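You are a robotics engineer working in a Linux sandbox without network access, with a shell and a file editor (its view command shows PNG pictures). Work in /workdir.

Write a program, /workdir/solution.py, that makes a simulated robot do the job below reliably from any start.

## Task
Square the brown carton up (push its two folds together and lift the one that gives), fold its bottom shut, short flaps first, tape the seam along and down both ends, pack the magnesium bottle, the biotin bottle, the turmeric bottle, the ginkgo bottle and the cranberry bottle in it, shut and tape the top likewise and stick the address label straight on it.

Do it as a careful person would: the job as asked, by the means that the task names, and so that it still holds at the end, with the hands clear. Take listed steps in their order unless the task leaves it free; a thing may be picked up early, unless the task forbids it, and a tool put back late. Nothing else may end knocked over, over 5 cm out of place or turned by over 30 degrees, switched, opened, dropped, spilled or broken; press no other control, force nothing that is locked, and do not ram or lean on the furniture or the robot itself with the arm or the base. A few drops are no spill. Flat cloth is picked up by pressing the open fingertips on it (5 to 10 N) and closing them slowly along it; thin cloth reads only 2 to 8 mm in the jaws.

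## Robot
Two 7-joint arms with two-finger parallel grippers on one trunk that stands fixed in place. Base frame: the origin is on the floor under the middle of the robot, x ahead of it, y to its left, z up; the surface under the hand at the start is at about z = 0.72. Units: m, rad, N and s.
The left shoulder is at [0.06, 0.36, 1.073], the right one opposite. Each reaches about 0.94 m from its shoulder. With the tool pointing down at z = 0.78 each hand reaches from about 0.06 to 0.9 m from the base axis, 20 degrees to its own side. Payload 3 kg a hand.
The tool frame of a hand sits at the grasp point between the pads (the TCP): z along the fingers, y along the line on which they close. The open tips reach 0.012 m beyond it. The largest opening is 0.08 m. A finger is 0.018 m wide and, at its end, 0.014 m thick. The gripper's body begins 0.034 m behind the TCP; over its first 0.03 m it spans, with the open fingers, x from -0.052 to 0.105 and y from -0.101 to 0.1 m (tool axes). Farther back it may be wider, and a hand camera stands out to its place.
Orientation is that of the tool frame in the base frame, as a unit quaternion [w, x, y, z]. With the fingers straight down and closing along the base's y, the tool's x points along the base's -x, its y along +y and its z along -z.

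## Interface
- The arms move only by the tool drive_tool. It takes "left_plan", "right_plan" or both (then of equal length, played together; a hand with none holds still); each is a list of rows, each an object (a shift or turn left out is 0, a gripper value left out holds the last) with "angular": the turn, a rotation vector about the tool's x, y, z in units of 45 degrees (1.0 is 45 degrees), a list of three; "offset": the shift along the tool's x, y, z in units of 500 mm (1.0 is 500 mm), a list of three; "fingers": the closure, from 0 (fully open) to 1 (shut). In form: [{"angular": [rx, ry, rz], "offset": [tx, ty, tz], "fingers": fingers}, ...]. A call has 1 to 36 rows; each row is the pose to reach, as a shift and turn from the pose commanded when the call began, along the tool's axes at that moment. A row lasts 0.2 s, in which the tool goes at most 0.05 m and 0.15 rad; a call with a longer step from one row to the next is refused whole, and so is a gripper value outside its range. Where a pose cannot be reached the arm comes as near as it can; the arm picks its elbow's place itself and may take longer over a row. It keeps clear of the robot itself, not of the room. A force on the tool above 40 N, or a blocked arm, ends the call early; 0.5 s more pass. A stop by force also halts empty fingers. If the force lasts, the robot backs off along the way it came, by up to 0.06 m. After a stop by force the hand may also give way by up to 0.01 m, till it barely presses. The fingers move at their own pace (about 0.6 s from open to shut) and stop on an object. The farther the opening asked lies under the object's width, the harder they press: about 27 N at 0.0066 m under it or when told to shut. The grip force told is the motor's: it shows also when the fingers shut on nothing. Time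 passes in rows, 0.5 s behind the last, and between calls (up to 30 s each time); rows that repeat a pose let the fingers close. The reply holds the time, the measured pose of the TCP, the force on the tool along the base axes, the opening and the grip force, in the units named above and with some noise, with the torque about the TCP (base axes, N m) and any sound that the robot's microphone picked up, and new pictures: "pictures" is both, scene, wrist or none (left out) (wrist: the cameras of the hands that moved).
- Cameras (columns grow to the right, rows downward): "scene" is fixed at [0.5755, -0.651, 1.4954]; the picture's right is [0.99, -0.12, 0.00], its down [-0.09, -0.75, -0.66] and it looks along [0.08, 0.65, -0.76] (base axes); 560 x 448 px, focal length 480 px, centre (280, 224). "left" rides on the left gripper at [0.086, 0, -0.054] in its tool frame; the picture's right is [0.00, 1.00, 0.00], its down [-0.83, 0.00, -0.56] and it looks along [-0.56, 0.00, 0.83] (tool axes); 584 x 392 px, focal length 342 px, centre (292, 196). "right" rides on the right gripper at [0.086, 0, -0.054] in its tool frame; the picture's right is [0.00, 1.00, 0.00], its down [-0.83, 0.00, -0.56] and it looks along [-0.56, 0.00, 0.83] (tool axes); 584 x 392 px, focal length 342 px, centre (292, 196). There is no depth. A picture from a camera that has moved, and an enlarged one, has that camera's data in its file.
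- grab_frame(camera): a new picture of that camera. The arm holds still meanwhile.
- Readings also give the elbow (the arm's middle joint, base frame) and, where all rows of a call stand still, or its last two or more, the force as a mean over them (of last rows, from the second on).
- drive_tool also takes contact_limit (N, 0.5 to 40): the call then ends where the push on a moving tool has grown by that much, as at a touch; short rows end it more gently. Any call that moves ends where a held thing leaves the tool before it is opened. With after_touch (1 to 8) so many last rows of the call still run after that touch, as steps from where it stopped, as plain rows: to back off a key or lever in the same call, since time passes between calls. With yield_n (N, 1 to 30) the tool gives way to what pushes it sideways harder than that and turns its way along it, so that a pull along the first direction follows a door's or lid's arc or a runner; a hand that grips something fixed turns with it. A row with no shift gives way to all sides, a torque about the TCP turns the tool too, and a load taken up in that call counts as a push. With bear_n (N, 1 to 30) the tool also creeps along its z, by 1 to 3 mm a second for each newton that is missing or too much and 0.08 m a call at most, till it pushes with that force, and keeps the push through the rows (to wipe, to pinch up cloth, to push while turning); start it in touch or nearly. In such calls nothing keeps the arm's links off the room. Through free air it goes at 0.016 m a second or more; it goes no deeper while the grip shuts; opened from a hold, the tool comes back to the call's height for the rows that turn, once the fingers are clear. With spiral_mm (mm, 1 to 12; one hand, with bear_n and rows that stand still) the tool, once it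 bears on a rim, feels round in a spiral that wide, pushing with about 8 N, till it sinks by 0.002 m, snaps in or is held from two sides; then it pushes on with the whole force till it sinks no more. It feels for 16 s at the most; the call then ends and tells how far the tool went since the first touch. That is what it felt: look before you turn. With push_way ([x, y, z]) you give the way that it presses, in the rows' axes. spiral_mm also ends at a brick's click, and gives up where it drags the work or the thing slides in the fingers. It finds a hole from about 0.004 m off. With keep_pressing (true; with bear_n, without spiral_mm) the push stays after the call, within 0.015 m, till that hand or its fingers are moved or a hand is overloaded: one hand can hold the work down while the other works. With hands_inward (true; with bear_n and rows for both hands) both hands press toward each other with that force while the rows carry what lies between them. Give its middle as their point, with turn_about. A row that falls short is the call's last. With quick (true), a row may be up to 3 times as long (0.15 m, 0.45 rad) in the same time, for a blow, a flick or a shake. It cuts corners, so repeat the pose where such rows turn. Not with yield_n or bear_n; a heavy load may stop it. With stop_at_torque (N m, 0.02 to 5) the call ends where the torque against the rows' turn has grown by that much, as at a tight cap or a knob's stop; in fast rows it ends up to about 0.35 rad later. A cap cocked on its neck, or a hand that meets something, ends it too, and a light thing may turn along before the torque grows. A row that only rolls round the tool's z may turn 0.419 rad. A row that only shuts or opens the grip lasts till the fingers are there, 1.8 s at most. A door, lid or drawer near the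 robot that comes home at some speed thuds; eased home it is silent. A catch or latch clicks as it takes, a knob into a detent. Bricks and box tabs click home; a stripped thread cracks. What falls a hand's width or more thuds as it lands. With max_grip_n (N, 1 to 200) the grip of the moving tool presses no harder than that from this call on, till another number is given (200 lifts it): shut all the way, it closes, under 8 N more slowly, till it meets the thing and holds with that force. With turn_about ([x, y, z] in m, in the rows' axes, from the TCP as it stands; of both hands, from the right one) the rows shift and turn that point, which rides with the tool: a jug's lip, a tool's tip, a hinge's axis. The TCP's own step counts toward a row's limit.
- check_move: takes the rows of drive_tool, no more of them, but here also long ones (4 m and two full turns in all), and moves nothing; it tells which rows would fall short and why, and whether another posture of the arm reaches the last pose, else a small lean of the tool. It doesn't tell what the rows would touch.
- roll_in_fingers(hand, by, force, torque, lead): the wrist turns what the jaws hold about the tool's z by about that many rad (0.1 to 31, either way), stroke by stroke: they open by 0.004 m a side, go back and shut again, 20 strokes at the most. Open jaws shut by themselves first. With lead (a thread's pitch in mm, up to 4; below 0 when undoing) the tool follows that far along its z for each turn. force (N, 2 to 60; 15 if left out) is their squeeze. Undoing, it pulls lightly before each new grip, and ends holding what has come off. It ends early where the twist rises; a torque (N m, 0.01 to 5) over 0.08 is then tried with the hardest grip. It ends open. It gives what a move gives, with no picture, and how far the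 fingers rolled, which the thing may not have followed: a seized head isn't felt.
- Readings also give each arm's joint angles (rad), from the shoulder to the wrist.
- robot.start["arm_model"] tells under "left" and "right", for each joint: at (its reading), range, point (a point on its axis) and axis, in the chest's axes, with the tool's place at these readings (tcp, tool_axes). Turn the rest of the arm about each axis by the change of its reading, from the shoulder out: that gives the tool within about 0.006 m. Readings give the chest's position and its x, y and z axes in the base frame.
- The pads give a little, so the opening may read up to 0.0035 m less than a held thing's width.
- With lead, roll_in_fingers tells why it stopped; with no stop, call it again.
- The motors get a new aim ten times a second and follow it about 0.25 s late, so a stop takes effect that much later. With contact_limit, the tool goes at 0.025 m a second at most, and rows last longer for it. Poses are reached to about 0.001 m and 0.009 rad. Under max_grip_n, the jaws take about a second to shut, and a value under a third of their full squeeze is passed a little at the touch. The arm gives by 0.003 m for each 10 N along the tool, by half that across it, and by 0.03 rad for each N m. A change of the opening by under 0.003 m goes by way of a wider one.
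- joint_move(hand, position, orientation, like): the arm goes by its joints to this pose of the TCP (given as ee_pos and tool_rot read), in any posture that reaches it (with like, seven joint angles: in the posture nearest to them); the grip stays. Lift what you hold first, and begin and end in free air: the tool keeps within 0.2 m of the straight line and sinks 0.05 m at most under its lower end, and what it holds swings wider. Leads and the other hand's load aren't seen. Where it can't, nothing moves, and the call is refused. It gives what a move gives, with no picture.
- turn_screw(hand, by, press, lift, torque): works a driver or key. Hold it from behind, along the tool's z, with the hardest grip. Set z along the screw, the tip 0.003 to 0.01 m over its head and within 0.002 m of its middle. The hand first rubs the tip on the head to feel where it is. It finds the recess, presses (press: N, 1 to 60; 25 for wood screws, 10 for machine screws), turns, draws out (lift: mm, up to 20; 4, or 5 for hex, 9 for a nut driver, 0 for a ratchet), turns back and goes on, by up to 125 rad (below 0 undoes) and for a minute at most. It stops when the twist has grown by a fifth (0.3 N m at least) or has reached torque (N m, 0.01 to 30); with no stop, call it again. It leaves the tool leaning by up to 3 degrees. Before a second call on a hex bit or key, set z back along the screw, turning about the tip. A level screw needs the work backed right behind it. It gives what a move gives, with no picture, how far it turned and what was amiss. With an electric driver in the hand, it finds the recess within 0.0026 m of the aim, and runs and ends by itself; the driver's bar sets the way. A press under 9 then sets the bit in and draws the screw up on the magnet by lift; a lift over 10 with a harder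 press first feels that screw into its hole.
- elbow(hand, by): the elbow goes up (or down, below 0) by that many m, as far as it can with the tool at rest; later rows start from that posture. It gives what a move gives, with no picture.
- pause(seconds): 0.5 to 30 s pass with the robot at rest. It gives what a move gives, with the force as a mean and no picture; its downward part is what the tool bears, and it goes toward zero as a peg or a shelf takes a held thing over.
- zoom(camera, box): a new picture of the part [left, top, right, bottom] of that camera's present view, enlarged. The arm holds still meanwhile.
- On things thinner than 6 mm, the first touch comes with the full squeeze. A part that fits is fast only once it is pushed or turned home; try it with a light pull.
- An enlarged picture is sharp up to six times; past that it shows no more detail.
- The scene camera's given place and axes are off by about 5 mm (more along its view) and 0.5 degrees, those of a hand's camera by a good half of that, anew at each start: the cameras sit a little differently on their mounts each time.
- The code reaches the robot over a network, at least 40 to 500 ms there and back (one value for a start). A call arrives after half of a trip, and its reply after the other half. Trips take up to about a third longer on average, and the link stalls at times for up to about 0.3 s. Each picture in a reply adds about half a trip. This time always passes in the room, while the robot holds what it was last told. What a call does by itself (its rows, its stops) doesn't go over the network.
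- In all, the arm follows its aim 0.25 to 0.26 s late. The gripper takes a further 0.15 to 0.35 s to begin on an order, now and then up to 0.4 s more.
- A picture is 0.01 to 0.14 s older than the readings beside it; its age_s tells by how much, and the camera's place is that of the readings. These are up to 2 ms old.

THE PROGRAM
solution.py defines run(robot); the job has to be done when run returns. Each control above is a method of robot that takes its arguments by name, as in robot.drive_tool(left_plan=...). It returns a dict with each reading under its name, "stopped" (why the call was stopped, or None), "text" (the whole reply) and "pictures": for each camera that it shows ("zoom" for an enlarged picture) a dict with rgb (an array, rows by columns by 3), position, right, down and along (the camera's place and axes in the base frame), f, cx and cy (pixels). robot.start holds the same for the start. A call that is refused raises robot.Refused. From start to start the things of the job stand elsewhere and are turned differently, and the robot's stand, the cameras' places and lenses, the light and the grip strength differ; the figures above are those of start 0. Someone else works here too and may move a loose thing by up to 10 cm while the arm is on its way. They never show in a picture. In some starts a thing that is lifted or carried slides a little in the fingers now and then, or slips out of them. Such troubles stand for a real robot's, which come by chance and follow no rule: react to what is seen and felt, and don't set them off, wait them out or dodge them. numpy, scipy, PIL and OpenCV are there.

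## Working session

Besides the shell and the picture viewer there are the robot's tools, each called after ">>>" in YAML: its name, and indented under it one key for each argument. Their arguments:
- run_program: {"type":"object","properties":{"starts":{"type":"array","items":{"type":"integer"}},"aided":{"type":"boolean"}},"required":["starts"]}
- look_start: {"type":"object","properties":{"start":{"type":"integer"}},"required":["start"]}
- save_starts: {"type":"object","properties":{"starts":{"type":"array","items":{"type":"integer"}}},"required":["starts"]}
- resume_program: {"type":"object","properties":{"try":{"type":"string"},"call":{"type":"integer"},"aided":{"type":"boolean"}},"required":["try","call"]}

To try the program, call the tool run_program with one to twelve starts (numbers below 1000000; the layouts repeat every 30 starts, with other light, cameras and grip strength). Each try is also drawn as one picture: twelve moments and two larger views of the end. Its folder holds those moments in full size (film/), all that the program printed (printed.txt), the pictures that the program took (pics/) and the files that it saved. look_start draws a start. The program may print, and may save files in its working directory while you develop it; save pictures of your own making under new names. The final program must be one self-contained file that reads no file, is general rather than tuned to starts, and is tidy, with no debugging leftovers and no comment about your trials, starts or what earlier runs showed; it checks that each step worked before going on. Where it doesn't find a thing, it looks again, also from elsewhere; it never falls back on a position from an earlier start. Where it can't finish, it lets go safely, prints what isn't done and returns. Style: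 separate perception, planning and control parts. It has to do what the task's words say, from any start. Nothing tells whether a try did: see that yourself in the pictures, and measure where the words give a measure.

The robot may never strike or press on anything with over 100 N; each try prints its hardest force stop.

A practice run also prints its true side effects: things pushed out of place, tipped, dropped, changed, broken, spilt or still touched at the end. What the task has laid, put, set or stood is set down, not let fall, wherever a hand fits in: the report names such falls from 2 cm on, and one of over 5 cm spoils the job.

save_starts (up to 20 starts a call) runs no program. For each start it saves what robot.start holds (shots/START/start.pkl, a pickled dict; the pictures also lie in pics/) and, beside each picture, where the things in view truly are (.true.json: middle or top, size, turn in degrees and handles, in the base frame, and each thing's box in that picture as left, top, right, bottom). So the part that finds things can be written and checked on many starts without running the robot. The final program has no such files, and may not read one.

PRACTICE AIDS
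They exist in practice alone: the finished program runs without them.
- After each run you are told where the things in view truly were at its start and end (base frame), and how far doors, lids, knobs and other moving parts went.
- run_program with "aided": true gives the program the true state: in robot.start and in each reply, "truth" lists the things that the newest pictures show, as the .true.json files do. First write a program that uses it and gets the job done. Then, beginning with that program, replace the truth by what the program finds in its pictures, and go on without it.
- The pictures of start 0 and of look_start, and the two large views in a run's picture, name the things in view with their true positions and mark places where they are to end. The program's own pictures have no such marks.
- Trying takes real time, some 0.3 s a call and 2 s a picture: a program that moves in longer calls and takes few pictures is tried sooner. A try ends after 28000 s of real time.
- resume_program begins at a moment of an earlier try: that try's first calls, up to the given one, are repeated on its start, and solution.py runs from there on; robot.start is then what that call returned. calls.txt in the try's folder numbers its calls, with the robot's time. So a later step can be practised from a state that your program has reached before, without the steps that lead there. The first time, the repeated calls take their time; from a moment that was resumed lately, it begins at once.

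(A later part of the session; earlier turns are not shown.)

```bash
cd /workdir; sed -n 325,682p dev/src/40_job.py
```

```text
                  step=0.005, swing=0.03)
        lowered = place @ right_fold_pose(fold - 0.014 - LENGTH - WIDTH * cos(18), CARD + WIDTH * sin(18), 10)
        arms.move(right=lowered, step=0.008)
        arms.move(left=arms.aim["left"].moved(0.005 * across + 0.15 * Z), right=lowered.moved(-0.015 * across))

    def square_up(self):
        """Holding the carton by a flap, bend it past square till it springs back to square; then stand it up."""
        arms, place = self.arms, place_of(self.carton)
        self.stand_by("right")
        self.pinch((place @ LYING_PINCH).opened(0.03), "level pinch", 0.042)
        for _ in range(3):
            corner = self.carton["corner"]
            if corner > 82:
                break
            start = place @ overbend_pose(corner - 1)
            self.come("right", start.moved(-0.02 * place.R[:, 1]), "down")
            self.expect(corner=86.0)
            arms.move(right=[place @ overbend_pose(angle) for angle in np.linspace(corner, 132, 16)], step=0.02)
            for angle in np.arange(133.5, 143, 1.5):
                arms.move(right=place @ overbend_pose(angle))
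                if np.linalg.norm(arms.force("right")) > 5:
                    break
            arms.move(right=[place @ overbend_pose(back) for back in np.linspace(angle, 70, 8)], step=0.02)
            arms.shift("right", -0.03 * place.R[:, 1] + 0.15 * Z)
            self.stand_by("right")
            self.glance("right")
            place = place_of(self.carton)
        if self.carton["corner"] < 78:
            raise Trouble("the carton does not stay square")
        spot = standing_spot(self.table_edge, self.bottles, UPSIDE_DOWN, False)
        self.carry_by_flap(new_carton(UPSIDE_DOWN, **spot, corner=self.carton["corner"]))

    def slide(self):
        """Turn and shift the standing carton by an upright flap."""
        goal = {**self.carton, **self.spot()}
        if goal["left"] >= 38 and self.carton["yaw"] < -45:
            goal["yaw"] = -180.0
        self.stand_by("right")
        self.pinch(carton_frame(self.carton) @ flap_pinch(self.carton, goal), "across")
        self.carry_by_flap(goal)

    # ---------------------------------------------------------------------------------- the bottom

    def fold_bottom_in(self):
        """Fold the short flaps down, and a long one over them far enough to keep them there."""
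        arms, deep = self.arms, self.carton["left"] > 20
        frame = rim_frame(self.carton) @ level(0, 0, 0, 90)
        ways = {hand: [within(frame, part) for part in pinch_fold(hand, deep)] for hand in HANDS}
        for hand in HANDS:
            self.come(hand, ways[hand][0][0].moved(0.06 * SIDE[hand] * Y), "from the side")
        self.expect(far=85.0, near=85.0, left=45.0 if deep else 28.0)
        for part, step in enumerate((0.02, 0.006, 0.04, 0.01)):
            arms.move(**{hand: ways[hand][part] for hand in HANDS}, step=step)
            if part == 1 and min(arms.force(hand)[2] for hand in HANDS) < 3:
                raise Trouble("a short flap is not under the finger")

    def fold_bottom_shut(self):
        """Press the leaning long flap down, which pins the carton, and fold the other one over."""
        arms, rim = self.arms, rim_frame(self.carton)
        second, first = sorted(HANDS, key=self.carton.get)
        angles = {first: (20, 45, 62, 80, 97, 97, 97, 97, 95, 75, 55, 35, 15),
                  second: (-15, 0, 5, 5, 0, 30, 60, 80, 95, 75, 55, 35, 15)}
        ways = {hand: [rim @ long_flap_push(hand, angle) for angle in angles[hand]] for hand in HANDS}
        for hand in HANDS:
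            self.come(hand, ways[hand][0].moved(vec(0, 0.05 * SIDE[hand], 0.03)), "from the side")
        arms.move(**{hand: way[0] for hand, way in ways.items()})
        self.expect(**{first: 52.0, second: 44.0})
        arms.move(**ways, step=0.006)
        arms.move(**{hand: arms.aim[hand].moved(vec(0, 0.03 * SIDE[hand], 0.06)) for hand in HANDS})

    def tip_over(self):
        """Take the carton between both hands and lay it on its end, the open top toward the robot."""
        arms, frame = self.arms, carton_frame(self.carton)
        goal = new_carton(ON_END, self.table_edge + 0.148, -0.18, 0.0, 180 - self.carton["corner"])
        for hand in HANDS:
            self.come(hand, (frame @ side_squeeze(hand, 0.03)).moved(0.05 * Z), "against the sides")
        arms.move(**{hand: frame @ side_squeeze(hand, 0.015) for hand in HANDS})
        for apart in np.arange(-0.003, -0.0125, -0.0015):
            arms.move(**{hand: frame @ side_squeeze(hand, apart) for hand in HANDS}, step=0.004)
            if (arms.force("left") - arms.force("right")) @ frame.R[:, 1] / 2 > 8:
                break
        else:
            raise Trouble("the hands did not meet the carton")
        self.expected = [goal]
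        frames = carry_frames(self.carton, carton_frame(goal) @ Pose(np.zeros(3), turn(Y, 180)), 0.01)
        arms.move(**{hand: [way @ side_squeeze(hand, apart) for way in frames[:-1]] for hand in HANDS}, step=0.02)
        arms.move(**{hand: [frames[-1] @ side_squeeze(hand, c) for c in (apart, 0.004, 0.025)] for hand in HANDS}, step=0.005)

    def stand_upright(self):
        frame = carton_frame(self.carton)
        self.stand_by("right")
        self.pinch(frame @ Pose(vec(0, SIDE_WALL, WALL / 2 + 0.064), pointing(0, 90), 0.04), "upright pinch")
        upright = new_carton(UPRIGHT, self.table_edge + 0.135, -0.146, 0.0, self.carton["corner"])
        self.carry_by_flap(upright, {**upright, **standing_spot(self.table_edge, self.bottles, UPRIGHT, False)})

    # -------------------------------------------------------------------------------------- taping

    def take_gun(self):
        """Grip the handle with one finger against the roll, which braces the gun against twisting in the fingers."""
        arms = self.arms
        for _ in range(4):
            believed = self.gun
            grip = place_of(believed) @ GUN_GRIP
            place = find_gun([self.view_from("right", grip.moved(0.05 * grip.R[:, 0] + 0.21 * Z).opened(0.08))])
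            self.gun = place or self.seek("tape gun", find_gun, "right", believed)
            if place and not astray(place, believed, 0.015, 6):
                break
        else:
            raise Trouble("the tape gun is not found from above")
        grip = place_of(self.gun) @ GUN_GRIP
        behind = grip.moved(0.013 * grip.R[:, 0])
        arms.move(right=[behind.moved(0.08 * Z).opened(0.05), behind.moved(0.025 * Z)])
        arms.settle(right=behind)
        arms.grip("right", 0.028)
        arms.shift("right", -0.018 * grip.R[:, 0], step=0.004)
        if abs(arms.grip("right", 0.0) - 0.022) > 0.004:
            arms.grip("right", 0.05)
            raise Trouble("the fingers did not catch the tape gun's handle")
        self.in_hand["right"] = "gun"
        self.gun_pivot = find_gun_pivot(self.view("right"), arms.pose("right"))
        arms.shift("right", 0.04 * Z, step=0.02)

    def put_gun(self, place):
        arms, grip = self.arms, place_of(place) @ GUN_GRIP
        if arms.aim["right"].R[2, 2] > -0.9:
            arms.move(right=[Pose(vec(0.5, -0.4, 1.1), gun_pose(0, 0, 90).R), Pose(vec(0.6, -0.43, 1.0), DOWN),
                             grip.moved(0.08 * Z)])
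        arms.move(right=[grip.moved(0.04 * Z), grip.moved(0.012 * Z)])
        arms.move(right=grip.moved(-0.008 * Z), step=0.004, contact_limit=3)
        arms.grip("right", 0.04)
        self.in_hand["right"], self.gun = None, place
        arms.move(right=[arms.aim["right"].moved(0.008 * grip.R[:, 0] + up * Z) for up in (0.003, 0.1)])

    def fetch_gun(self):
        """Find the tape gun that has slipped from the fingers, and bring it a step nearer to how it lay before."""
        self.stand_by("left")
        gun = self.lost["gun"] = self.seek("tape gun", find_fallen_gun, "right", self.lost["gun"])
        if not astray(gun, self.gun, 0.035, 15):
            if gun["overturned"]:
                self.turn_gun_over(gun)
            else:
                self.gun = self.lost.pop("gun")
            return
        obstacles = self.obstacles(None, self.carton)
        grips = sliding_grips(gun, self.gun, obstacles)
        if grips:
            self.slide_gun(*grips)
        else:
            self.draw_gun_out(gun_touch(gun, obstacles))

    def draw_gun_out(self, touch):
        """Drag the gun out from behind the carton under the fingertips."""
        if touch is None:
            raise GiveUp("the tape gun has fallen out of reach")
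        arms, (x, y, _) = self.arms, touch.p
        goal = vec(0.75, self.gun["y"] - 0.03, 0)
        self.come("right", touch._replace(p=goal).at_height(0.9), "from the side")
        arms.move(right=[touch._replace(p=vec(min(x, 0.86), goal[1], 0.86)), touch.at_height(0.86), touch.moved(0.03 * Z)])
        if not arms.move(right=touch.moved(-0.015 * Z), step=0.005, contact_limit=4):
            raise Trouble("the fingers did not meet the tape gun")
        bearing = {"bear_n": 10, "push_way": (-Z @ touch.R).tolist()}
        arms.move(right=[arms.aim["right"]] * 6, **bearing)
        way = [vec(min(x, 0.87), y - 0.03), vec(0.85, goal[1] + 0.08), goal[:2]]
        self.lost["gun"] = {"x": goal[0], "y": goal[1]}
        arms.move(right=[Pose(vec(*point, arms.aim["right"].p[2]), touch.R) for point in way], step=0.012, **bearing)
        arms.shift("right", 0.1 * Z)

    def grip_handle(self, grip):
        arms = self.arms
        self.come("right", grip.moved(0.1 * Z).opened(0.06), "down")
        arms.move(right=grip.moved(-0.035 * grip.R[:, 2]))
        if arms.move(right=grip, step=0.005, contact_limit=6) or abs(arms.grip("right", 0.0) - 0.022) > 0.004:
            arms.grip("right", 0.06)
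            raise Trouble("the fingers did not catch the tape gun's handle")

    def let_go_of_handle(self):
        arms = self.arms
        arms.shift("right", -0.02 * Z, step=0.004, contact_limit=3)
        arms.grip("right", 0.05)
        self.lost["gun"] = dict(zip("xy", arms.aim["right"].p + 0.08 * X))
        arms.shift("right", 0.1 * Z)

    def slide_gun(self, grip, end):
        """Slide the gun by its handle: first away from the carton, then round."""
        self.grip_handle(grip)
        way = [grip, grip._replace(p=vec(grip.p[0], min(grip.p[1], end.p[1]), grip.p[2])), end]
        self.arms.move(right=[pose.moved(0.008 * Z) for pose in way], step=0.012, swing=0.08)
        self.let_go_of_handle()

    def turn_gun_over(self, gun):
        arms, grip = self.arms, handle_grip(gun, -0.13, 0)
        lifting, laying = turning_over(grip)
        self.grip_handle(grip)
        arms.move(right=lifting, step=0.015, max_grip_n=10)
        arms.weigh("right")
        hangs = np.linalg.norm(arms.torque("right")) < 0.35
        arms.move(right=laying if hangs else [lifting[0], grip.moved(0.01 * Z)], step=0.015, max_grip_n=200)
        self.let_go_of_handle()

    def seal(self):
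        """Press the two leaning long flaps down and tape them."""
        rim = rim_frame(self.carton)
        self.come("right", Pose(vec(0.55, -0.42, HIGH - 0.04), DOWN), "down")
        self.come("left", rim @ seam_hold(-0.045, 0, 0.065), "down")
        self.arms.move(left=rim @ seam_hold(-0.045, 0, 0), step=0.006)
        self.arms.press("left", 20, 8)
        self.tape()

    def tape(self):
        """With the left hand holding the flaps shut, run the gun up the far end, along the seam and down the near end."""
        arms = self.arms
        end = "bottom" if self.carton["stance"] == UPSIDE_DOWN else "top"
        self.expect(**dict.fromkeys(FLAPS, 90.0))
        self.stand_by("right")
        self.glance("right")
        lid = lid_frame(self.carton)
        up, onto, along = tape_path()
        self.take_gun()
        arms.heard()
        roller = self.hang_gun(lid, up[0])
        trim = roller.meet_wall(up[0])
        roller.follow(up, trim)
        trim = roller.follow(onto, trim)
        sounds = arms.heard()
        if "rip" not in sounds:
            raise Trouble("the tape did not catch")
        here = arms.aim["left"]
        arms.lean_on("left", [here.moved(0.04 * Z), here.moved(vec(-0.01, 0.1, 0.07)),
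                              Pose(here.p + vec(-0.01, 0.14, 0.07), pointing(-120, 60)),
                              lid @ side_hold(0.04), lid @ side_hold(0)], 20)
        roller.follow(along, trim)
        roller.tear_off(along[-1])
        self.put_gun(self.gun_home if end == "top" else self.gun)
        arms.shift("left", vec(0, 0.05, 0.08))
        if "snap" in sounds:
            print(f"The tape tore on its way onto the {end}")
        else:
            self.inspect_tape(end)

    def hang_gun(self, lid, start):
        """Bring the gun, hanging, before the far wall; allow for how it has pivoted in the fingers on the way."""
        arms = self.arms
        arms.move(right=way_to_hang(lid, lid @ gun_pose(start.x + 0.032, start.z, 0)))
        pivot = find_gun_pivot(self.view("right"), arms.pose("right"))
        if pivot is None or abs(pivot - (self.gun_pivot or 0.0)) > 25:
            raise Trouble("the tape gun has turned in the fingers")
        roller = Roller(arms, lid, 0.0 if self.gun_pivot is None else pivot - self.gun_pivot)
        arms.move(right=[roller.pose(start.x + out, start.z, 0) for out in (0.028, 0.014)])
        return roller

    def inspect_tape(self, end):
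        self.part_hands()
        poses = seam_viewpoints(self.carton)
        for hand in HANDS:
            self.come(hand, poses[hand], "looking back")
        views = [self.view(hand) for hand in HANDS]
        self.expect(**dict.fromkeys(FLAPS, 90.0))
        if not self.recognise(views, [self.carton]):
            raise Trouble("the carton cannot be made out")
        bare = bare_parts_of_seam(views, self.carton)
        if bare:
            print(f"The {end} has no tape " + " and ".join(bare))
        else:
            self.sealed.add(end)

    # ------------------------------------------------------------------------------------- packing

    def spread_flaps(self):
        """Bend the long top flaps outward till they stay level, out of the hand's way."""
        arms, rim = self.arms, rim_frame(self.carton)
        first = {hand: -self.carton[hand] - 14 for hand in HANDS}
        ways = {hand: [rim @ long_flap_spread(hand, angle) for angle in (*np.linspace(first[hand], 168, 14), 148, 128, 108, 88, 70)]
                for hand in HANDS}
        for hand in HANDS:
            self.come(hand, ways[hand][0].moved(vec(0, 0.1 * SIDE[hand], 0.1)), "across")
        arms.move(**{hand: [way[0].moved(0.05 * Z), way[0]] for hand, way in ways.items()})
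        self.expect(left=-92.0, right=-92.0)
        arms.move(**ways, step=0.007)

    def sight_bottle(self, bottle, R):
        """Bring the open hand over a standing bottle. Gives its grip, or None if the bottle is not as it was believed."""
        believed = self.bottles[bottle.name]

        def as_believed(place):
            return place and place["stance"] == UPRIGHT and distance(place, believed) < 0.012

        view = self.view_from("left", cap_grip(bottle, believed, R).moved(0.1 * Z).opened(0.08))
        place = self.find_bottle([view], bottle, believed)
        place = self.bottles[bottle.name] = place if as_believed(place) else self.seek_bottle(bottle, believed)
        return cap_grip(bottle, place, R) if as_believed(place) else None

    def close_on(self, grip, width):
        """Come gently onto a part of a bottle that is so wide; tells whether it was caught."""
        arms, before = self.arms, grip.moved(-0.035 * grip.R[:, 2]).opened(width + 0.02)
        self.come("left", before.at_height(max(before.p[2], CARRY_HEIGHT - 0.045)), "down")
        arms.move(left=before, step=0.03)
        arms.move(left=grip, step=0.005, contact_limit=6)
        if np.linalg.norm(arms.aim["left"].p - grip.p) < 0.003 and abs(arms.grip("left", 0.0) - width + 0.001) < 0.0032:
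            return True
        arms.grip("left", before.gap + 0.004)
        arms.move(left=[before.opened(None), before.moved(0.08 * Z)])
        return False

    def take_bottle(self, bottle, grip, width):
        if not self.close_on(grip, width):
            raise Trouble(f"the fingers did not catch the {bottle.name} bottle")
        self.in_hand["left"], self.taken_at = bottle, grip

    def set_bottle_down(self, pose):
        arms = self.arms
        arms.move(left=pose.moved(-0.008 * Z), step=0.004, contact_limit=3)
        if arms.gap("left") < 0.012:
            raise Trouble("the bottle has slipped from the fingers")
        arms.grip("left", arms.gap("left") + 0.007)
        self.in_hand["left"] = None

    def put_bottle(self, pose, height=CARRY_HEIGHT):
        """Carry the held bottle at this height to where the hand has this pose, and set it down."""
        arms = self.arms
        arms.move(left=[arms.aim["left"].at_height(height), pose.at_height(height), pose.moved(0.012 * Z)], step=0.035)
        self.set_bottle_down(pose)
        arms.move(left=arms.aim["left"].at_height(CARRY_HEIGHT))

    def others(self, bottle):
        return {other: self.bottles[other.name] for other in BOTTLES if other != bottle and other.name in self.bottles}

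    def obstacles(self, bottle, carton):
        """What the hand has to keep clear of at this bottle, with the carton in this state."""
        solids = [solid for other, state in self.others(bottle).items() for solid in other.shape(state)]
        return cloud(solids + carton_shape(carton) + (feeder_shape(self.label) if self.label else []))

    def way_to_shift(self, bottle, place, carton):
        """A grip on a lying bottle, with its new state and grip, if there is room; at need the hand presses the flap down."""
        grips, obstacles = lying_grips(bottle, place, False), self.obstacles(bottle, carton)
        grip = roomiest("left", grips, obstacles) or roomiest("left", grips, self.obstacles(bottle, {**carton, "left": -150.0}))
        goal_and_end = grip and shifting_grips(bottle, place, grip, obstacles)
        return goal_and_end and (grip, *goal_and_end)

    def height_over_others(self, bottle):
        """How high the hand has to carry a lying bottle."""
        floor = self.bottles[bottle.name]["floor"]
        return 0.03 + max([floor + 0.008] + [other.shape(state)[0][:, 2].max() for other, state in self.others(bottle).items()])

    def move_bottle_aside(self, bottle):
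        place = self.bottles[bottle.name]
        if place["stance"] == LYING:
            self.raise_bottle(bottle)
            return
        spot = bottle_spot(self.others(bottle).values(), self.bare_table, self.table_edge, place)
        grip = self.sight_bottle(bottle, reaching(place))
        if grip:
            self.take_bottle(bottle, grip, bottle.cap_width)
            self.put_bottle(cap_grip(bottle, spot, grip.R))
            self.bottles[bottle.name] = spot

    def raise_bottle(self, bottle):
        """Stand a fallen bottle up, or lay it where there is room for that. Which end is a pale cap may have to be felt."""
        arms = self.arms
```

```bash
cd /workdir; cat dev/src/30_control.py; ls runs | tail -12
```

```text
# ========================================================================================= control


class Trouble(Exception):
    """A move did not go as planned; the step may be tried again."""


class GiveUp(Exception):
    """The job cannot be finished."""


class Arms:
    """Drives the two arms along poses given in the base frame."""

    def __init__(self, robot):
        self.robot = robot
        self.reply = robot.start
        self.aim = {hand: self.pose(hand) for hand in HANDS}
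        self.sounds = []

    def pose(self, hand):
        w, x, y, z = self.reply[hand + "_tool_rot"]
        return Pose(np.array(self.reply[hand + "_ee_pos"], float), Rotation.from_quat([x, y, z, w]).as_matrix())

    def gap(self, hand):
        return self.reply[hand + "_finger_gap"]

    def force(self, hand):
        return np.array(self.reply.get(hand + "_mean force", self.reply[hand + "_wrist_force"]), float)

    def torque(self, hand):
        return np.array(self.reply[hand + "_ft_torque"], float)

    def move(self, step=0.04, swing=0.12, **arguments):
        """Lead one hand or both through their waypoints, in rows of at most step m and swing rad.

        Tells whether a touch that was asked for (contact_limit) ended the move.
        """
        ways = {hand: arguments.pop(hand) for hand in HANDS if hand in arguments}
        ways = {hand: [way] if isinstance(way, Pose) else list(way) for hand, way in ways.items()}
        rows = {hand: [] for hand in ways}
        here = dict(self.aim)
        for goals in zip(*ways.values()):
            legs = {hand: (here[hand], goal, rotation_between(here[hand].R, goal.R)) for hand, goal in zip(ways, goals)}
            count = max(max(np.linalg.norm(goal.p - start.p) / step, np.linalg.norm(spin) / swing)
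                        for start, goal, spin in legs.values())
            count = max(1, int(np.ceil(count - 1e-6)))
            for hand, (start, goal, spin) in legs.items():
                rows[hand] += [Pose(start.p + k * (goal.p - start.p),
                                    start.R @ Rotation.from_rotvec(k * spin).as_matrix(), goal.gap)
                               for k in np.arange(1, count + 1) / count]
                here[hand] = goal
        total = len(next(iter(rows.values())))
        return any(self._drive({hand: row[i:i + 36] for hand, row in rows.items()}, arguments)
                   for i in range(0, total, 36))

    def _drive(self, rows, options):
        plans = {hand + "_plan": [self._row(hand, pose) for pose in poses] for hand, poses in rows.items()}
        self.reply = self.robot.drive_tool(**plans, **options)
        self.sounds += [line for line in self.reply["text"].splitlines() if line.startswith("heard")]
        stopped = self.reply["stopped"]
        short = [hand for hand in rows if hand + " hand out of reach" in self.reply["text"]]
        for hand, poses in rows.items():
            led_astray = stopped or hand in short or "bear_n" in options
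            self.aim[hand] = self.pose(hand) if led_astray else poses[-1].opened(None)
        if stopped:
            if "contact_limit" in options and "as much as was asked" in stopped:
                return True
            raise Trouble(stopped)
        for hand in short:
            if np.linalg.norm(self.aim[hand].p - rows[hand][-1].p) > 0.015:
                raise Trouble(f"the {hand} hand does not reach its goal")
        return False

    def _row(self, hand, pose):
        start = self.aim[hand]
        row = {"offset": (start.local(pose.p) / 0.5).tolist(),
               "angular": (rotation_between(start.R, pose.R) / (np.pi / 4)).tolist()}
        if pose.gap is not None:
            row["fingers"] = float(np.clip(1 - pose.gap / 0.08, 0, 1))
        return row

    def shift(self, hand, shift, **options):
        return self.move(**{hand: self.aim[hand].moved(shift)}, **options)

    def grip(self, hand, gap):
        self.move(**{hand: self.aim[hand].opened(gap)}, max_grip_n=200)
        return self.gap(hand)

    def press(self, hand, force, rows=5):
        """Bear straight down with this force and keep doing so while the other hand works."""
        here = self.aim[hand]
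        self.move(**{hand: [here] * rows}, bear_n=force, push_way=(-Z @ here.R).tolist(), keep_pressing=True)

    def heard(self):
        """The sounds since this was last asked."""
        sounds, self.sounds = self.sounds, []
        return " ".join(sounds)

    def lean_on(self, hand, way, force):
        """Set a hand down gently at the end of its way, and keep bearing down there."""
        self.move(**{hand: way[:-1] + [way[-1].moved(0.018 * Z)]})
        self.move(**{hand: way[-1].moved(-0.002 * Z)}, step=0.005, contact_limit=6)
        self.press(hand, force, 8)

    def weigh(self, hand, seconds=0.6):
        self.reply = self.robot.pause(seconds=seconds)
        return self.force(hand)

    def settle(self, **goals):
        """Go to these poses and take out what the arms miss them by; gives what had to be added to each."""
        self.move(**goals, step=0.005)
        for _ in range(2):
            self.move(**{hand: self.aim[hand].moved(0.7 * (goal.p - self.pose(hand).p)) for hand, goal in goals.items()})
        return {hand: self.aim[hand].p - goal.p for hand, goal in goals.items()}

    def rise(self, height, *hands):
        """Lift those of the hands that are lower than this."""
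        low = {hand: within_stretch(hand, self.aim[hand].at_height(height))
               for hand in hands if self.aim[hand].p[2] < height - 0.005}
        if low:
            self.move(**low)

    def repose(self, hand, pose, posture):
        """Go to a pose in free air by the joints, ending near the named posture."""
        x, y, z, w = Rotation.from_matrix(pose.R).as_quat().tolist()
        try:
            self.reply = self.robot.joint_move(hand=hand, position=pose.p.tolist(), orientation=[w, x, y, z],
                                               like=joints_for(hand, posture, pose.R))
        except self.robot.Refused as refusal:
            raise Trouble(str(refusal)) from refusal
        self.aim[hand] = self.pose(hand)

    def picture(self, hand):
        return self.robot.grab_frame(camera=hand)["pictures"][hand]


class Roller:
    """Leads the roller of the tape gun, which the right hand holds, over the carton by feel."""

    def __init__(self, arms, lid, pivot):
        self.arms, self.lid = arms, lid
        self.shift = Pose(np.zeros(3), turn(Y, pivot))
        self.weight = None

    def pose(self, x, z, slant, yaw=0.0):
        return self.lid @ gun_pose(x, z, slant, yaw) @ self.shift.inverse()

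    def place(self, hand_pose):
        return self.lid.local((hand_pose @ self.shift).point(ROLLER_IN_TOOL))

    def meet_wall(self, point):
        """Touch the far wall at this point; gives the trim, by which the hand has to be led off its plan."""
        arms = self.arms
        self.weight = arms.weigh("right", 1.0)
        miss = self.place(arms.pose("right")) - self.place(arms.aim["right"])
        if not arms.move(right=self.pose(point.x - 0.018, point.z, 0), step=0.003, contact_limit=2):
            raise Trouble("the tape gun did not meet the carton")
        return vec(self.place(arms.pose("right"))[0] - point.x, 0, 0) - miss

    def follow(self, path, trim):
        """Roll along the path, mending the trim by the force with which the carton bears the roller."""
        first_trim = trim
        for point in path:
            on_a_face = point.force > 0 and point.bearing % 90 == 0
            for _ in range(7):
                sunk = trim - point.give * point.force * point.normal
                self.arms.move(right=self.pose(point.x, point.z, point.slant).moved(self.lid.R @ sunk), step=0.008, swing=0.06)
                excess = (self.arms.force("right") - self.weight) @ self.lid.R @ point.normal - point.force
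                too_light = on_a_face and point.force + excess < 4.7
                may_sink = point.force > 0 and (first_trim - trim) @ point.normal < 0.022
                trim = trim + point.normal * np.clip((1.2 if too_light else 0.5) * point.give * excess, -0.002 * may_sink, 0.002)
                if not (too_light and may_sink):
                    break
            if on_a_face and point.force + excess < 1.5:
                raise Trouble("the roller has lost the carton")
        return trim

    def tear_off(self, point):
        """Draw the gun off the near wall till the tape snaps on its blade, swinging the wrist away from the shoulder."""
        self.arms.move(right=self.pose(point.x - 0.038, point.z, 65, 4), step=0.01)
        self.arms.move(right=self.pose(point.x - 0.068, 0, 60, 16), step=0.01)
        self.arms.move(right=self.pose(point.x - 0.068, 0.1, 45, 22))


091_start188
091_start189
092_start190
092_start191
092_start192
092_start193
092_start210
092_start213
092_start215
092_start217
092_start220
092_start222
```

```bash
cd /workdir; cat runs/092_start210/printed.txt; grep -n "" runs/092_start210/calls.txt | tail -110 | cut -c1-220 | head -100; ls runs/092_start210/pics | tail -30; cat dev/rk.py
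```

```text
Trying again: the roller has lost the carton
Trying again: the carton cannot be made out
Trying again: the carton cannot be made out
Trying again: the carton cannot be made out
Trying again: the carton cannot be made out
Trying again: the carton cannot be made out
Trying again: the carton cannot be made out
Trying again: the carton cannot be made out
Trying again: the carton cannot be made out
Trying again: the carton cannot be made out
Trying again: the carton cannot be made out
Trying again: the carton cannot be made out
Trying again: the carton cannot be made out
Giving up: the carton cannot be made out
Not done: shutting and taping the top; sticking the label on
463:463 769.5 s drive_tool
464:464 770.2 s drive_tool
465:465 771.2 s drive_tool
466:466 772.7 s drive_tool
467:467 780.3 s drive_tool
468:468 781.2 s drive_tool
469:469 782.8 s drive_tool
470:470 783.8 s drive_tool
471:471 785.1 s drive_tool
472:472 786.3 s drive_tool
473:473 787.8 s drive_tool
474:474 789.0 s drive_tool
475:475 791.0 s drive_tool
476:476 793.4 s joint_move
477:477 794.4 s drive_tool
478:478 796.9 s drive_tool
479:479 797.0 s grab_frame
480:480 797.1 s grab_frame
481:481 803.9 s drive_tool
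482:482 805.2 s drive_tool
483:483 805.3 s grab_frame
484:484 805.4 s grab_frame
485:485 812.2 s drive_tool
486:486 813.7 s drive_tool
487:487 813.8 s grab_frame
488:488 813.9 s grab_frame
489:489 820.5 s drive_tool
490:490 821.9 s drive_tool
491:491 821.9 s grab_frame
492:492 822.0 s grab_frame
493:493 828.4 s drive_tool
494:494 830.0 s drive_tool
495:495 830.0 s grab_frame
496:496 830.1 s grab_frame
497:497 836.7 s drive_tool
498:498 838.8 s drive_tool
499:499 838.9 s grab_frame
500:500 839.0 s grab_frame
501:501 844.0 s drive_tool
502:502 845.5 s drive_tool
503:503 845.6 s grab_frame
504:504 845.7 s grab_frame
505:505 852.5 s drive_tool
506:506 853.9 s drive_tool
507:507 853.9 s grab_frame
508:508 854.0 s grab_frame
509:509 860.9 s drive_tool
510:510 862.5 s drive_tool
511:511 862.5 s grab_frame
512:512 862.6 s grab_frame
513:513 868.6 s drive_tool
514:514 870.0 s drive_tool
515:515 870.0 s grab_frame
516:516 870.1 s grab_frame
517:517 875.9 s drive_tool
518:518 877.5 s drive_tool
519:519 877.5 s grab_frame
520:520 877.6 s grab_frame
521:521 883.8 s drive_tool
522:522 885.1 s drive_tool
523:523 885.2 s grab_frame
524:524 885.3 s grab_frame
525:525 891.1 s drive_tool
526:526 892.6 s drive_tool
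527:527 892.7 s grab_frame
528:528 892.8 s grab_frame
529:529 899.2 s drive_tool
530:530 900.6 s drive_tool
531:531 900.6 s grab_frame
532:532 900.7 s grab_frame
533:533 906.8 s drive_tool
534:534 908.4 s drive_tool
535:535 908.4 s grab_frame
536:536 908.5 s grab_frame
537:537 914.4 s drive_tool
538:538 915.7 s drive_tool
539:539 915.8 s grab_frame
540:540 915.9 s grab_frame
541:541 921.9 s drive_tool
542:542 923.4 s drive_tool
543:543 923.5 s grab_frame
544:544 923.6 s grab_frame
545:545 929.2 s drive_tool
546:546 930.6 s drive_tool
547:547 930.6 s grab_frame
548:548 930.7 s grab_frame
549:549 936.5 s drive_tool
550:550 938.0 s drive_tool
551:551 938.1 s grab_frame
552:552 938.2 s grab_frame
553:553 944.1 s drive_tool
554:554 945.5 s drive_tool
555:555 945.5 s grab_frame
556:556 945.6 s grab_frame
557:557 951.3 s drive_tool
558:558 952.9 s drive_tool
559:559 952.9 s grab_frame
560:560 953.0 s grab_frame
561:561 959.7 s drive_tool
562:562 961.0 s drive_tool
598_right.json
598_right.png
602_left.json
602_left.png
603_right.json
603_right.png
606_left.json
606_left.png
607_right.json
607_right.png
610_left.json
610_left.png
611_right.json
611_right.png
614_left.json
614_left.png
615_right.json
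615_right.png
618_left.json
618_left.png
619_right.json
619_right.png
622_left.json
622_left.png
623_right.json
623_right.png
626_left.json
626_left.png
627_right.json
627_right.png
# offline reach with the new sources
import pickle,glob
_g={}
exec(open('/workdir/dev/off.py').read(),_g)
exec(open('/workdir/dev/pt.py').read())
_st,ARM=_g['arms'](18)
def opts(hand,poses,n=12):
    if isinstance(poses,Pose): poses=[poses]
    _g['options'](ARM[hand],[(p.p,p.R) for p in poses],n)
def follow(hand,poses,posture):
    q=np.array(POSTURES[posture][hand] if isinstance(posture,str) else posture,float); a=ARM[hand]; out=[]
    for p in poses:
        q,e=a.ik(p.p,p.R,q,n=60,centre=0.02); m=np.minimum(q-a.lim[:,0],a.lim[:,1]-q); out.append((round(e,3),round(m.min(),2),int(m.argmin())+1))
    return out,q.round(2)
def loadv(run,n):
    d=pickle.load(open('/workdir/runs/%s/v%03d.pkl'%(run,n),'rb')); cam=Camera(d['hand']); cam.grey=d['grey']; cam.mount=d['mount']
    p,R,_=d['told']; pic=dict(position=p,right=R[:,0],down=R[:,1],along=R[:,2],f=d['f'],cx=d['c'][0]+.5,cy=d['c'][1]+.5,rgb=np.array(Image.open('/workdir/runs/%s/v%03d.png'%(run,n))))
    v=View(pic,cam,{h:Pose(*t) for h,t in d['hands'].items()}); v.d=d; return v

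import json
_cams={}
def loadp(run,name):
    f='/workdir/runs/%s/pics/%s'%(run,name); j=json.load(open(f+'.json')); j['rgb']=np.array(Image.open(f+'.png').convert('RGB')); hand=name.split('_')[1]
    cam=_cams.setdefault((run,hand),Camera(hand)); Rc=np.column_stack([j[k] for k in ('right','down','along')])
    Rl=np.column_stack([(0,1,0),unit((-.83,0,-.56)),unit((-.56,0,.83))]); R=Rc@Rl.T
    return View(j,cam,{hand:Pose(np.array(j['position'])-R@vec(.086,0,-.054),R,.08)})
def pics(run,lo=0,hi=9999): return sorted((n for n in (f.split('/')[-1][:-4] for f in glob.glob('/workdir/runs/%s/pics/*.png'%run)) if 'scene' not in n and lo<=int(n.split('_')[0])<=hi),key=lambda n:int(n.split('_')[0]))
```

```bash
cd /workdir; cat dev/src/20_planning.py | sed -n 1,330p
```

```text
# ======================================================================================== planning
# These functions only compute poses of the hands. Most work in a frame of the carton.

HIGH, CARRY_HEIGHT, CARTON_FLOOR = 1.12, 0.95, TABLE + 0.0075
SHOULDER = {hand: vec(0.06, 0.36 * SIDE[hand]) for hand in HANDS}
SHOULDER_HEIGHT, STRETCH = 1.073, 0.795
CAMERA_IN_TOOL = Pose(vec(0.086, 0, -0.054), axes(vec(-0.56, 0, 0.83), Y))
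ROLLER_IN_TOOL, ROLLER_RADIUS = vec(-0.1725, -0.031, 0.003), 0.012

# Arm postures, as joint angles, for the kinds of work.
POSTURES = {
    "down": {"left": (0.3, 0.4, 0.2, 1.8, 0.0, 1.0, 0.5), "right": (0.0, 0.5, 0.0, 1.7, 0.0, 1.0, 0.0)},
    "from the side": {"left": (0.08, 0.46, 0.17, 1.82, 1.38, 1.12, 0.94), "right": (-0.65, 0.51, 0.53, 1.82, 0.99, 1.34, 0.93)},
    "against the sides": {"left": (0.04, 0.66, 0.41, 1.99, 1.78, 0.97, 0.0), "right": (-0.67, 0.64, 0.63, 2.17, 1.27, 1.1, 0.07)},
    "across": {"left": (0.46, 0.77, 0.43, 1.27, -0.32, 1.17, -0.66), "right": (-0.3, 0.7, 0.3, 1.6, 0.2, 1.0, -1.5)},
    "level pinch": {"left": (1.13, 1.08, 0.05, 1.74, -1.98, 1.49, 1.27)},
    "upright pinch": {"left": (0.86, 0.77, 0.08, 1.86, -2.18, 1.31, -0.45)},
    "forward": {"left": (0.04, 0.8, 0.24, 1.6, -2.0, 0.4, 0.4)},
    "looking back": {"left": (0.5, 0.1, 0.3, 1.9, -0.2, 1.0, 0.5), "right": (-0.1, 0.6, 0.5, 1.4, -0.5, 1.0, -2.6)},
}


def wrist_turn(hand, R):
    """How far the last joint turns a hand that points down into this orientation; the two arms are mirror images."""
    return wrap(SIDE[hand] * np.degrees(np.arctan2(-R[0, 1], R[1, 1])) + 70) - 70


def half_turn(hand, start, end):
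    """The hand's orientation halfway through its turn about the vertical, going round the way that the wrist can."""
    return turn(Z, SIDE[hand] * (wrist_turn(hand, end) - wrist_turn(hand, start)) / 2) @ start


def joints_for(hand, posture, R):
    """The joint angles of a posture; pointing down, the last joint follows the hand's turn, short of its nearer stop."""
    *arm, wrist = POSTURES[posture][hand]
    return [*arm, float(min(wrist + np.radians(wrist_turn(hand, R)), 0.5)) if posture == "down" else wrist]


def wrist_from_shoulder(hand, pose):
    return pose.point(-0.21 * Z) - vec(*SHOULDER[hand], SHOULDER_HEIGHT)


def within_stretch(hand, pose):
    """The pose, drawn level toward the shoulder if the arm would have to be nearly straight for it."""
    wrist = wrist_from_shoulder(hand, pose)
    beyond = np.hypot(*wrist[:2]) - np.sqrt((STRETCH - 0.015) ** 2 - wrist[2] ** 2)
    return pose.moved(-max(beyond, 0) * unit(wrist * (X + Y)))


def pointing(heading, dip):
    """Fingers level at this heading, then dipped; the hand's camera is on top, and ahead once they point down."""
    return turn(Z, heading) @ turn(Y, dip) @ axes(X, Z)


def from_side(hand, dip):
    return pointing(-90 * SIDE[hand], dip)


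def tip_at(point, R, gap=None, edge=0.0):
    """The pose that puts the fingers' end at a point: its edge on the camera's side (1) or the other one (-1)."""
    return Pose(point - R @ vec(0.009 * edge, 0, 0.012), R, gap)


def looking(eye, target):
    """The pose in which the hand's camera is at eye and looks at the target, with the fingers beyond it."""
    along = unit(target - eye)
    return (Pose(eye, axes(along, np.cross(Z, along))) @ CAMERA_IN_TOOL.inverse()).opened(0.08)


def carton_viewpoints(carton, wide):
    middle = carton_frame(carton).p
    back, out = (0.18, 0.33) if wide else (0.22, 0.22)
    height = (1.19 if carton["stance"] == UPSIDE_DOWN else 1.15) + 0.04 * wide
    return {hand: looking(vec(middle[0] - back, middle[1] + out * SIDE[hand], height), middle) for hand in HANDS}


def side_viewpoint(hand, carton):
    middle = carton_frame(carton).p
    return looking(vec(0.44, middle[1] + 0.38 * SIDE[hand], 1.16), middle)


def seam_viewpoints(carton):
    """From where the right camera sees the seam with its far end, and the left one with its near end."""
    rim = rim_frame(carton)
    return {"right": rim @ Pose(vec(0.17, -0.025, 0.12), pointing(0, 72), 0.08),
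            "left": looking(rim.point(vec(-0.27, 0.1, 0.24)), rim.point(vec(-0.03, 0, -0.02)))}


def viewpoints(hand, place):
    """Two poses from which a hand's camera looks at a place, more from its own side than from the carton's."""
    target = vec(place["x"], place["y"], place.get("floor", TABLE))
    return [looking(vec(min(target[0] - 0.22, 0.64), target[1] + SIDE[hand] * aside, 1.1), target) for aside in (0.14, -0.04)]


def within(frame, path):
    return [frame @ pose for pose in path]


def half_turned(carton):
    """The same standing carton, described from its other end."""
    flaps = dict(zip(FLAPS, (carton[name] for name in FLAPS[2:] + FLAPS[:2])))
    return {**carton, **flaps, "yaw": wrap(carton["yaw"] + 180)}


def astray(thing, goal, reach, angle):
    return distance(thing, goal) > reach or abs(wrap(thing["yaw"] - goal["yaw"])) > angle


def carry_frames(carton, goal, lift=0.0, count=12):
    """Frames of the carton on its way to the goal frame, its lowest corner so far above the table."""
    start = carton_frame(carton)
    corners, spin = start.local(np.vstack(carton_shape(carton))), rotation_between(start.R, goal.R)
    frames = []
    for k in np.linspace(0, 1, count + 1):
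        frame = Pose(start.p + k * (goal.p - start.p), start.R @ Rotation.from_rotvec(k * spin).as_matrix())
        frames.append(frame.moved((TABLE + lift - frame.point(corners)[:, 2].min()) * Z))
    return frames + [goal]


def flap_pinch(carton, goal):
    """In the carton's frame: the left hand pinching the more upright long flap, to slide the carton to the goal."""
    name = "left" if abs(carton["left"]) < abs(carton["right"]) + 10 else "right"
    out, z = on_flap(carton[name], 0.059, SIDE_WALL, 0)
    midway = carton["yaw"] + wrap(goal["yaw"] - carton["yaw"]) / 2
    heading = min((0, 180), key=lambda turned: abs(wrap(turned + midway - 80)))
    return Pose(vec(0, SIDE[name] * out, WALL / 2 + z), pointing(heading, 90), 0.03)


# ------------------------------------------------------------------------------- room on the table

# How far, and by how many degrees, the open carton may stand off its spot.
SEATED = 0.022, 6


def flat_spot(table_edge, bottles):
    """Where the flat carton is squared up: its bottom flaps out over the table's edge, clear of the bottles."""
    x = table_edge + 0.083
    nearest = min([place["y"] for place in bottles.values() if place["x"] < x + 0.17], default=1.0)
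    return {"x": x, "y": min(-0.1, nearest - 0.215), "yaw": 0.0}


def standing_spot(table_edge, bottles, stance, folded):
    """Where the squared carton stands: across for folding its bottom in, lengthwise for all that follows."""
    nearest = min([place["y"] for place in bottles.values() if place["x"] < table_edge + 0.24], default=1.0)
    y = min(-0.122, nearest - 0.19)
    if stance == UPRIGHT:
        return {"x": table_edge + 0.083, "y": y, "yaw": 0.0}
    return {"x": table_edge + 0.112, "y": y, "yaw": 0.0} if folded else {"x": table_edge + 0.134, "y": y, "yaw": -90.0}


def packing_spot(table_edge, aside=False):
    """Where the open carton is packed, or where it stands aside to make room for the hand at a bottle."""
    return {"x": table_edge + 0.083 + 0.02 * aside, "y": -0.125 - 0.11 * aside, "yaw": 0.0}


def rim_hold(hand):
    """In the rim's frame: two fingertips on the hinge of a spread long flap."""
    return tip_at(vec(0, 0.069 * SIDE[hand], 0), from_side(hand, 40), 0.06, -1)


def bottle_floors(table_edge, label, carton):
    """Where a bottle may rest within the left arm's stretch: on the table, clear of feeder and carton, or on a spread flap."""
    table = (MAP[..., 0] > table_edge) & (np.linalg.norm(MAP[..., :2] - SHOULDER["left"], axis=2) < 0.94)
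    if label:
        x, y, _ = np.moveaxis(place_of(label).local(MAP), 2, 0)
        table &= (x < -0.045) | (np.abs(y) > 0.065)
    if carton["stance"] != UPRIGHT:
        return {TABLE: table}
    x, y, _ = np.moveaxis(place_of(carton).local(MAP), 2, 0)
    return {TABLE: table & ((np.abs(x) > 0.115) | (y > 0.085)),
            lid_frame(carton).p[2]: (np.abs(x) < 0.11) & (y > 0.07) & (y < 0.16)}


def out_of_reach(place):
    """Whether a bottle is too far off to be packed from there."""
    return np.linalg.norm(vec(place["x"], place["y"]) - SHOULDER["left"]) > 0.81


def by_the_flap(place, carton):
    """Whether a bottle is so near the spread left flap, or under it, that the hand cannot come straight down on it."""
    x, y, _ = place_of(carton).local(place_of(place).p)
    return abs(x) < 0.15 and y < 0.182


def in_the_way(place):
    """Whether a bottle is where the carton will be handled, or out of reach."""
    return place["y"] < 0.06 or out_of_reach(place)


def bottle_spot(others, bare, table_edge, near):
    """A place on the bare table, to the left of the carton, that is well away from the other bottles."""
    x, y = MAP[..., 0], MAP[..., 1]
    apart = np.min([np.hypot(x - place["x"], y - place["y"]) for place in others] + [np.full(x.shape, 0.08)], axis=0)
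    fitting = (x > table_edge + 0.045) & (x < 0.78) & (y > 0.11) & (y < 0.28)
    off = np.hypot(x - np.clip(near["x"], table_edge + 0.12, 0.75), y - np.clip(near["y"], 0.14, 0.24))
    place, _ = best_place((fitting * (0.1 + apart + 0.05 * bare - 0.2 * off))[None])
    return standing_at(place["x"], place["y"])


def gun_spot(gun, carton, goal):
    """The nearest place at which the tape gun is clear of the flat carton's way and of the fingers at its fold."""
    outline = np.vstack([ring(GUN_ROLL_RADIUS, GUN_ROLL, 24), patch((-0.155, 0), (0.0, 0.0))]) @ np.eye(2, 3)
    frames = [place_of({name: carton[name] + k * (goal[name] - carton[name]) for name in goal}) for k in (0.4, 0.6, 0.8, 1)]

    def clear(place):
        for frame in frames:
            x, y, _ = frame.local(place_of(place).point(outline)).T
            if np.any((np.abs(x) < 0.14) & (y > -0.265) | (np.abs(x) < 0.04) & (y > -0.3)):
                return False
        return True

    shifts = sorted(patch((0, 0.08), (-0.08, 0), 0.005), key=np.linalg.norm)
    places = [{**gun, "x": gun["x"] + dx, "y": gun["y"] + dy} for dx, dy in shifts]
    return next((place for place in places if clear(place)), places[-1])


# ------------------------------------------------------------------------------------ squaring up
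# In the place of the lying carton: the middle of the wall on the table, z from the table's top.

def left_fold_pose(y, z, lean):
    return tip_at(vec(0, y, z), pointing(-90, 90 - lean), 0.0, 1)


def right_fold_pose(y, z, lean):
    return tip_at(vec(0, y, z), pointing(90, 90 - lean), 0.0, 1)


def folds_at(corner, left_fold, force):
    """The fingertips at both folds with the carton opened so far, squeezing with about this force."""
    lean = np.interp(corner, (20, 50), (7, 28))
    height = max(0.0037, 0.018 * sin(lean) + 0.0015)
    left = left_fold - 0.5 * (height - 0.0037) * cos(corner) / sin(corner) - 0.0006 * force
    right = left_fold - LENGTH - WIDTH * cos(corner) + 0.0006 * force
    return left_fold_pose(left, height, lean), right_fold_pose(right, 0.0075 + WIDTH * sin(corner), 10)


def overbend_pose(corner):
    """The right fingertip on the rising wall."""
    radius, sag = np.interp(corner, (90, 110), (WIDTH, 0.135)), np.interp(corner, (90, 110), (0.015, 0))
    return right_fold_pose(-LENGTH / 2 - radius * cos(corner) - CARD * sin(corner),
                           CARD + radius * sin(corner) - CARD * cos(corner) - sag, 0)


LYING_PINCH = Pose(vec(-0.112, -0.034, 0.002), axes(X, Y))


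# --------------------------------------------------------------------------------------- the flaps
# In the rim's frame.

def on_flap(angle, radius, wall, proud=CARD):
    """How far out from the middle and how high a point of a flap's outer face is."""
    return wall - radius * sin(angle) + proud * cos(angle), radius * cos(angle) + proud * sin(angle)


def pinch_fold(hand, deep):
    """Fold a short flap down with one finger and, holding it, draw the far long flap over it with the other.

    The carton stands across, and the frame's x points to that long flap. The light carton stays where it is because
    the long flap is squeezed toward the finger that presses. A deep fold needs the flap to lean inward already.
    Gives the ways in, down, shut and out.
    """
    side = SIDE[hand]
    inset = 0.092 if deep else 0.056

    def pose(out, z, roll=30, gap=0.08):
        R = turn(Y, -roll) @ from_side(hand, 14)
        return tip_at(vec(SIDE_WALL - inset, side * out, z), R, gap, -1).moved((gap / 2 + 0.014) * vec(cos(roll), 0, sin(roll)))

    arc = [on_flap(angle, 0.033, END_WALL) for angle in np.linspace(0, 90, 10)]
    out, low = END_WALL - 0.033, -0.0095
    if deep:
        stages = [(30, 0.076), (30, 0.072), (30, 0.068), (30, 0.064), (30, 0.06), (29, 0.056), (28, 0.052), (26, 0.048),
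                  (24, 0.044)] + [(roll, 0.04) for roll in range(21, -1, -3)]
    else:
        stages = [(30, gap) for gap in np.arange(0.076, 0.015, -0.004)]
    shut = [pose(out, low, *stage) for stage in stages + stages[-2:2:-1]]
    return ([pose(arc[0][0] + back, arc[0][1] - SHORT_DROP) for back in (0.05, 0.015)],
            [pose(y, z - SHORT_DROP) for y, z in arc] + [pose(out, low)], shut,
            [pose(out, 0.008, gap=0.064), pose(END_WALL + 0.04, 0.008, gap=0.064)])


def long_flap_push(hand, angle):
    """Both fingertips of a hand against a standing long flap."""
    out, z = on_flap(angle, 0.048, SIDE_WALL)
    return tip_at(vec(0, SIDE[hand] * (out + 0.018 * max(0, sin(30 - angle))), z), from_side(hand, 30), 0.07, -1)


def long_flap_spread(hand, angle):
    """The shut fingers inside a long flap that is bent outward so far."""
    side = SIDE[hand]
    R = pointing(90 * side, 90 + np.interp(angle, (40, 70), (15, 0)))
    return tip_at(vec(0, side * (WIDTH / 2 + 0.058 * sin(angle)), 0.058 * cos(angle)), R, 0.0, np.clip((90 - angle) / 17, -1, 1))


def long_flap_lift(hand, angle, x, gap):
    """The fingertips under a long flap that lies spread, and behind it as it is brought up and over."""
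    R = from_side(hand, np.interp(angle, (-90, 0, 60), (20, 25, 35)))
    normal = vec(0, SIDE[hand] * cos(angle), sin(angle))
    out, z = on_flap(angle, 0.055, SIDE_WALL, CARD + 0.009 * abs(R[:, 0] @ normal))
    return tip_at(vec(x, SIDE[hand] * out, z), R, gap)


def short_flap_push(hand, end, angle, gap, radius):
    """The hand's finger behind the short flap at the far (1) or near (-1) end."""
    out, z = on_flap(angle, np.interp(angle, (30, 90), (0.06, radius)), END_WALL)
    return tip_at(vec(end * out + max(gap / 2, 0.014), SIDE[hand] * 0.04, z - SHORT_DROP), from_side(hand, 40), gap, -1)


def seam_hold(x, y, z):
    """The left hand astride the seam, a finger on each long flap."""
    return tip_at(vec(x, y, z), pointing(180, 110), 0.08, 1)


def seam_sweep(angle):
    """The left hand bringing the left long flap down with its left finger, to end astride the seam."""
    out, z = on_flap(angle, np.interp(angle, (0, 90), (0.055, 0.037)), SIDE_WALL)
    return seam_hold(-0.05, out - 0.04, z)


def side_hold(z):
    """The left hand on the left long flap, out of the tape's way."""
    return tip_at(vec(0, 0.058, z), from_side("left", 25), 0.08, -1)


def side_squeeze(hand, apart):
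    """In the frame of the carton upside down: fingertips on a long wall, placed for tipping it over."""
    point = vec(-0.06, SIDE[hand] * (WIDTH / 2 + CARD + apart), 0.029)
    return tip_at(point, turn(Y, -40) @ from_side(hand, 12), 0.04, 1)
```

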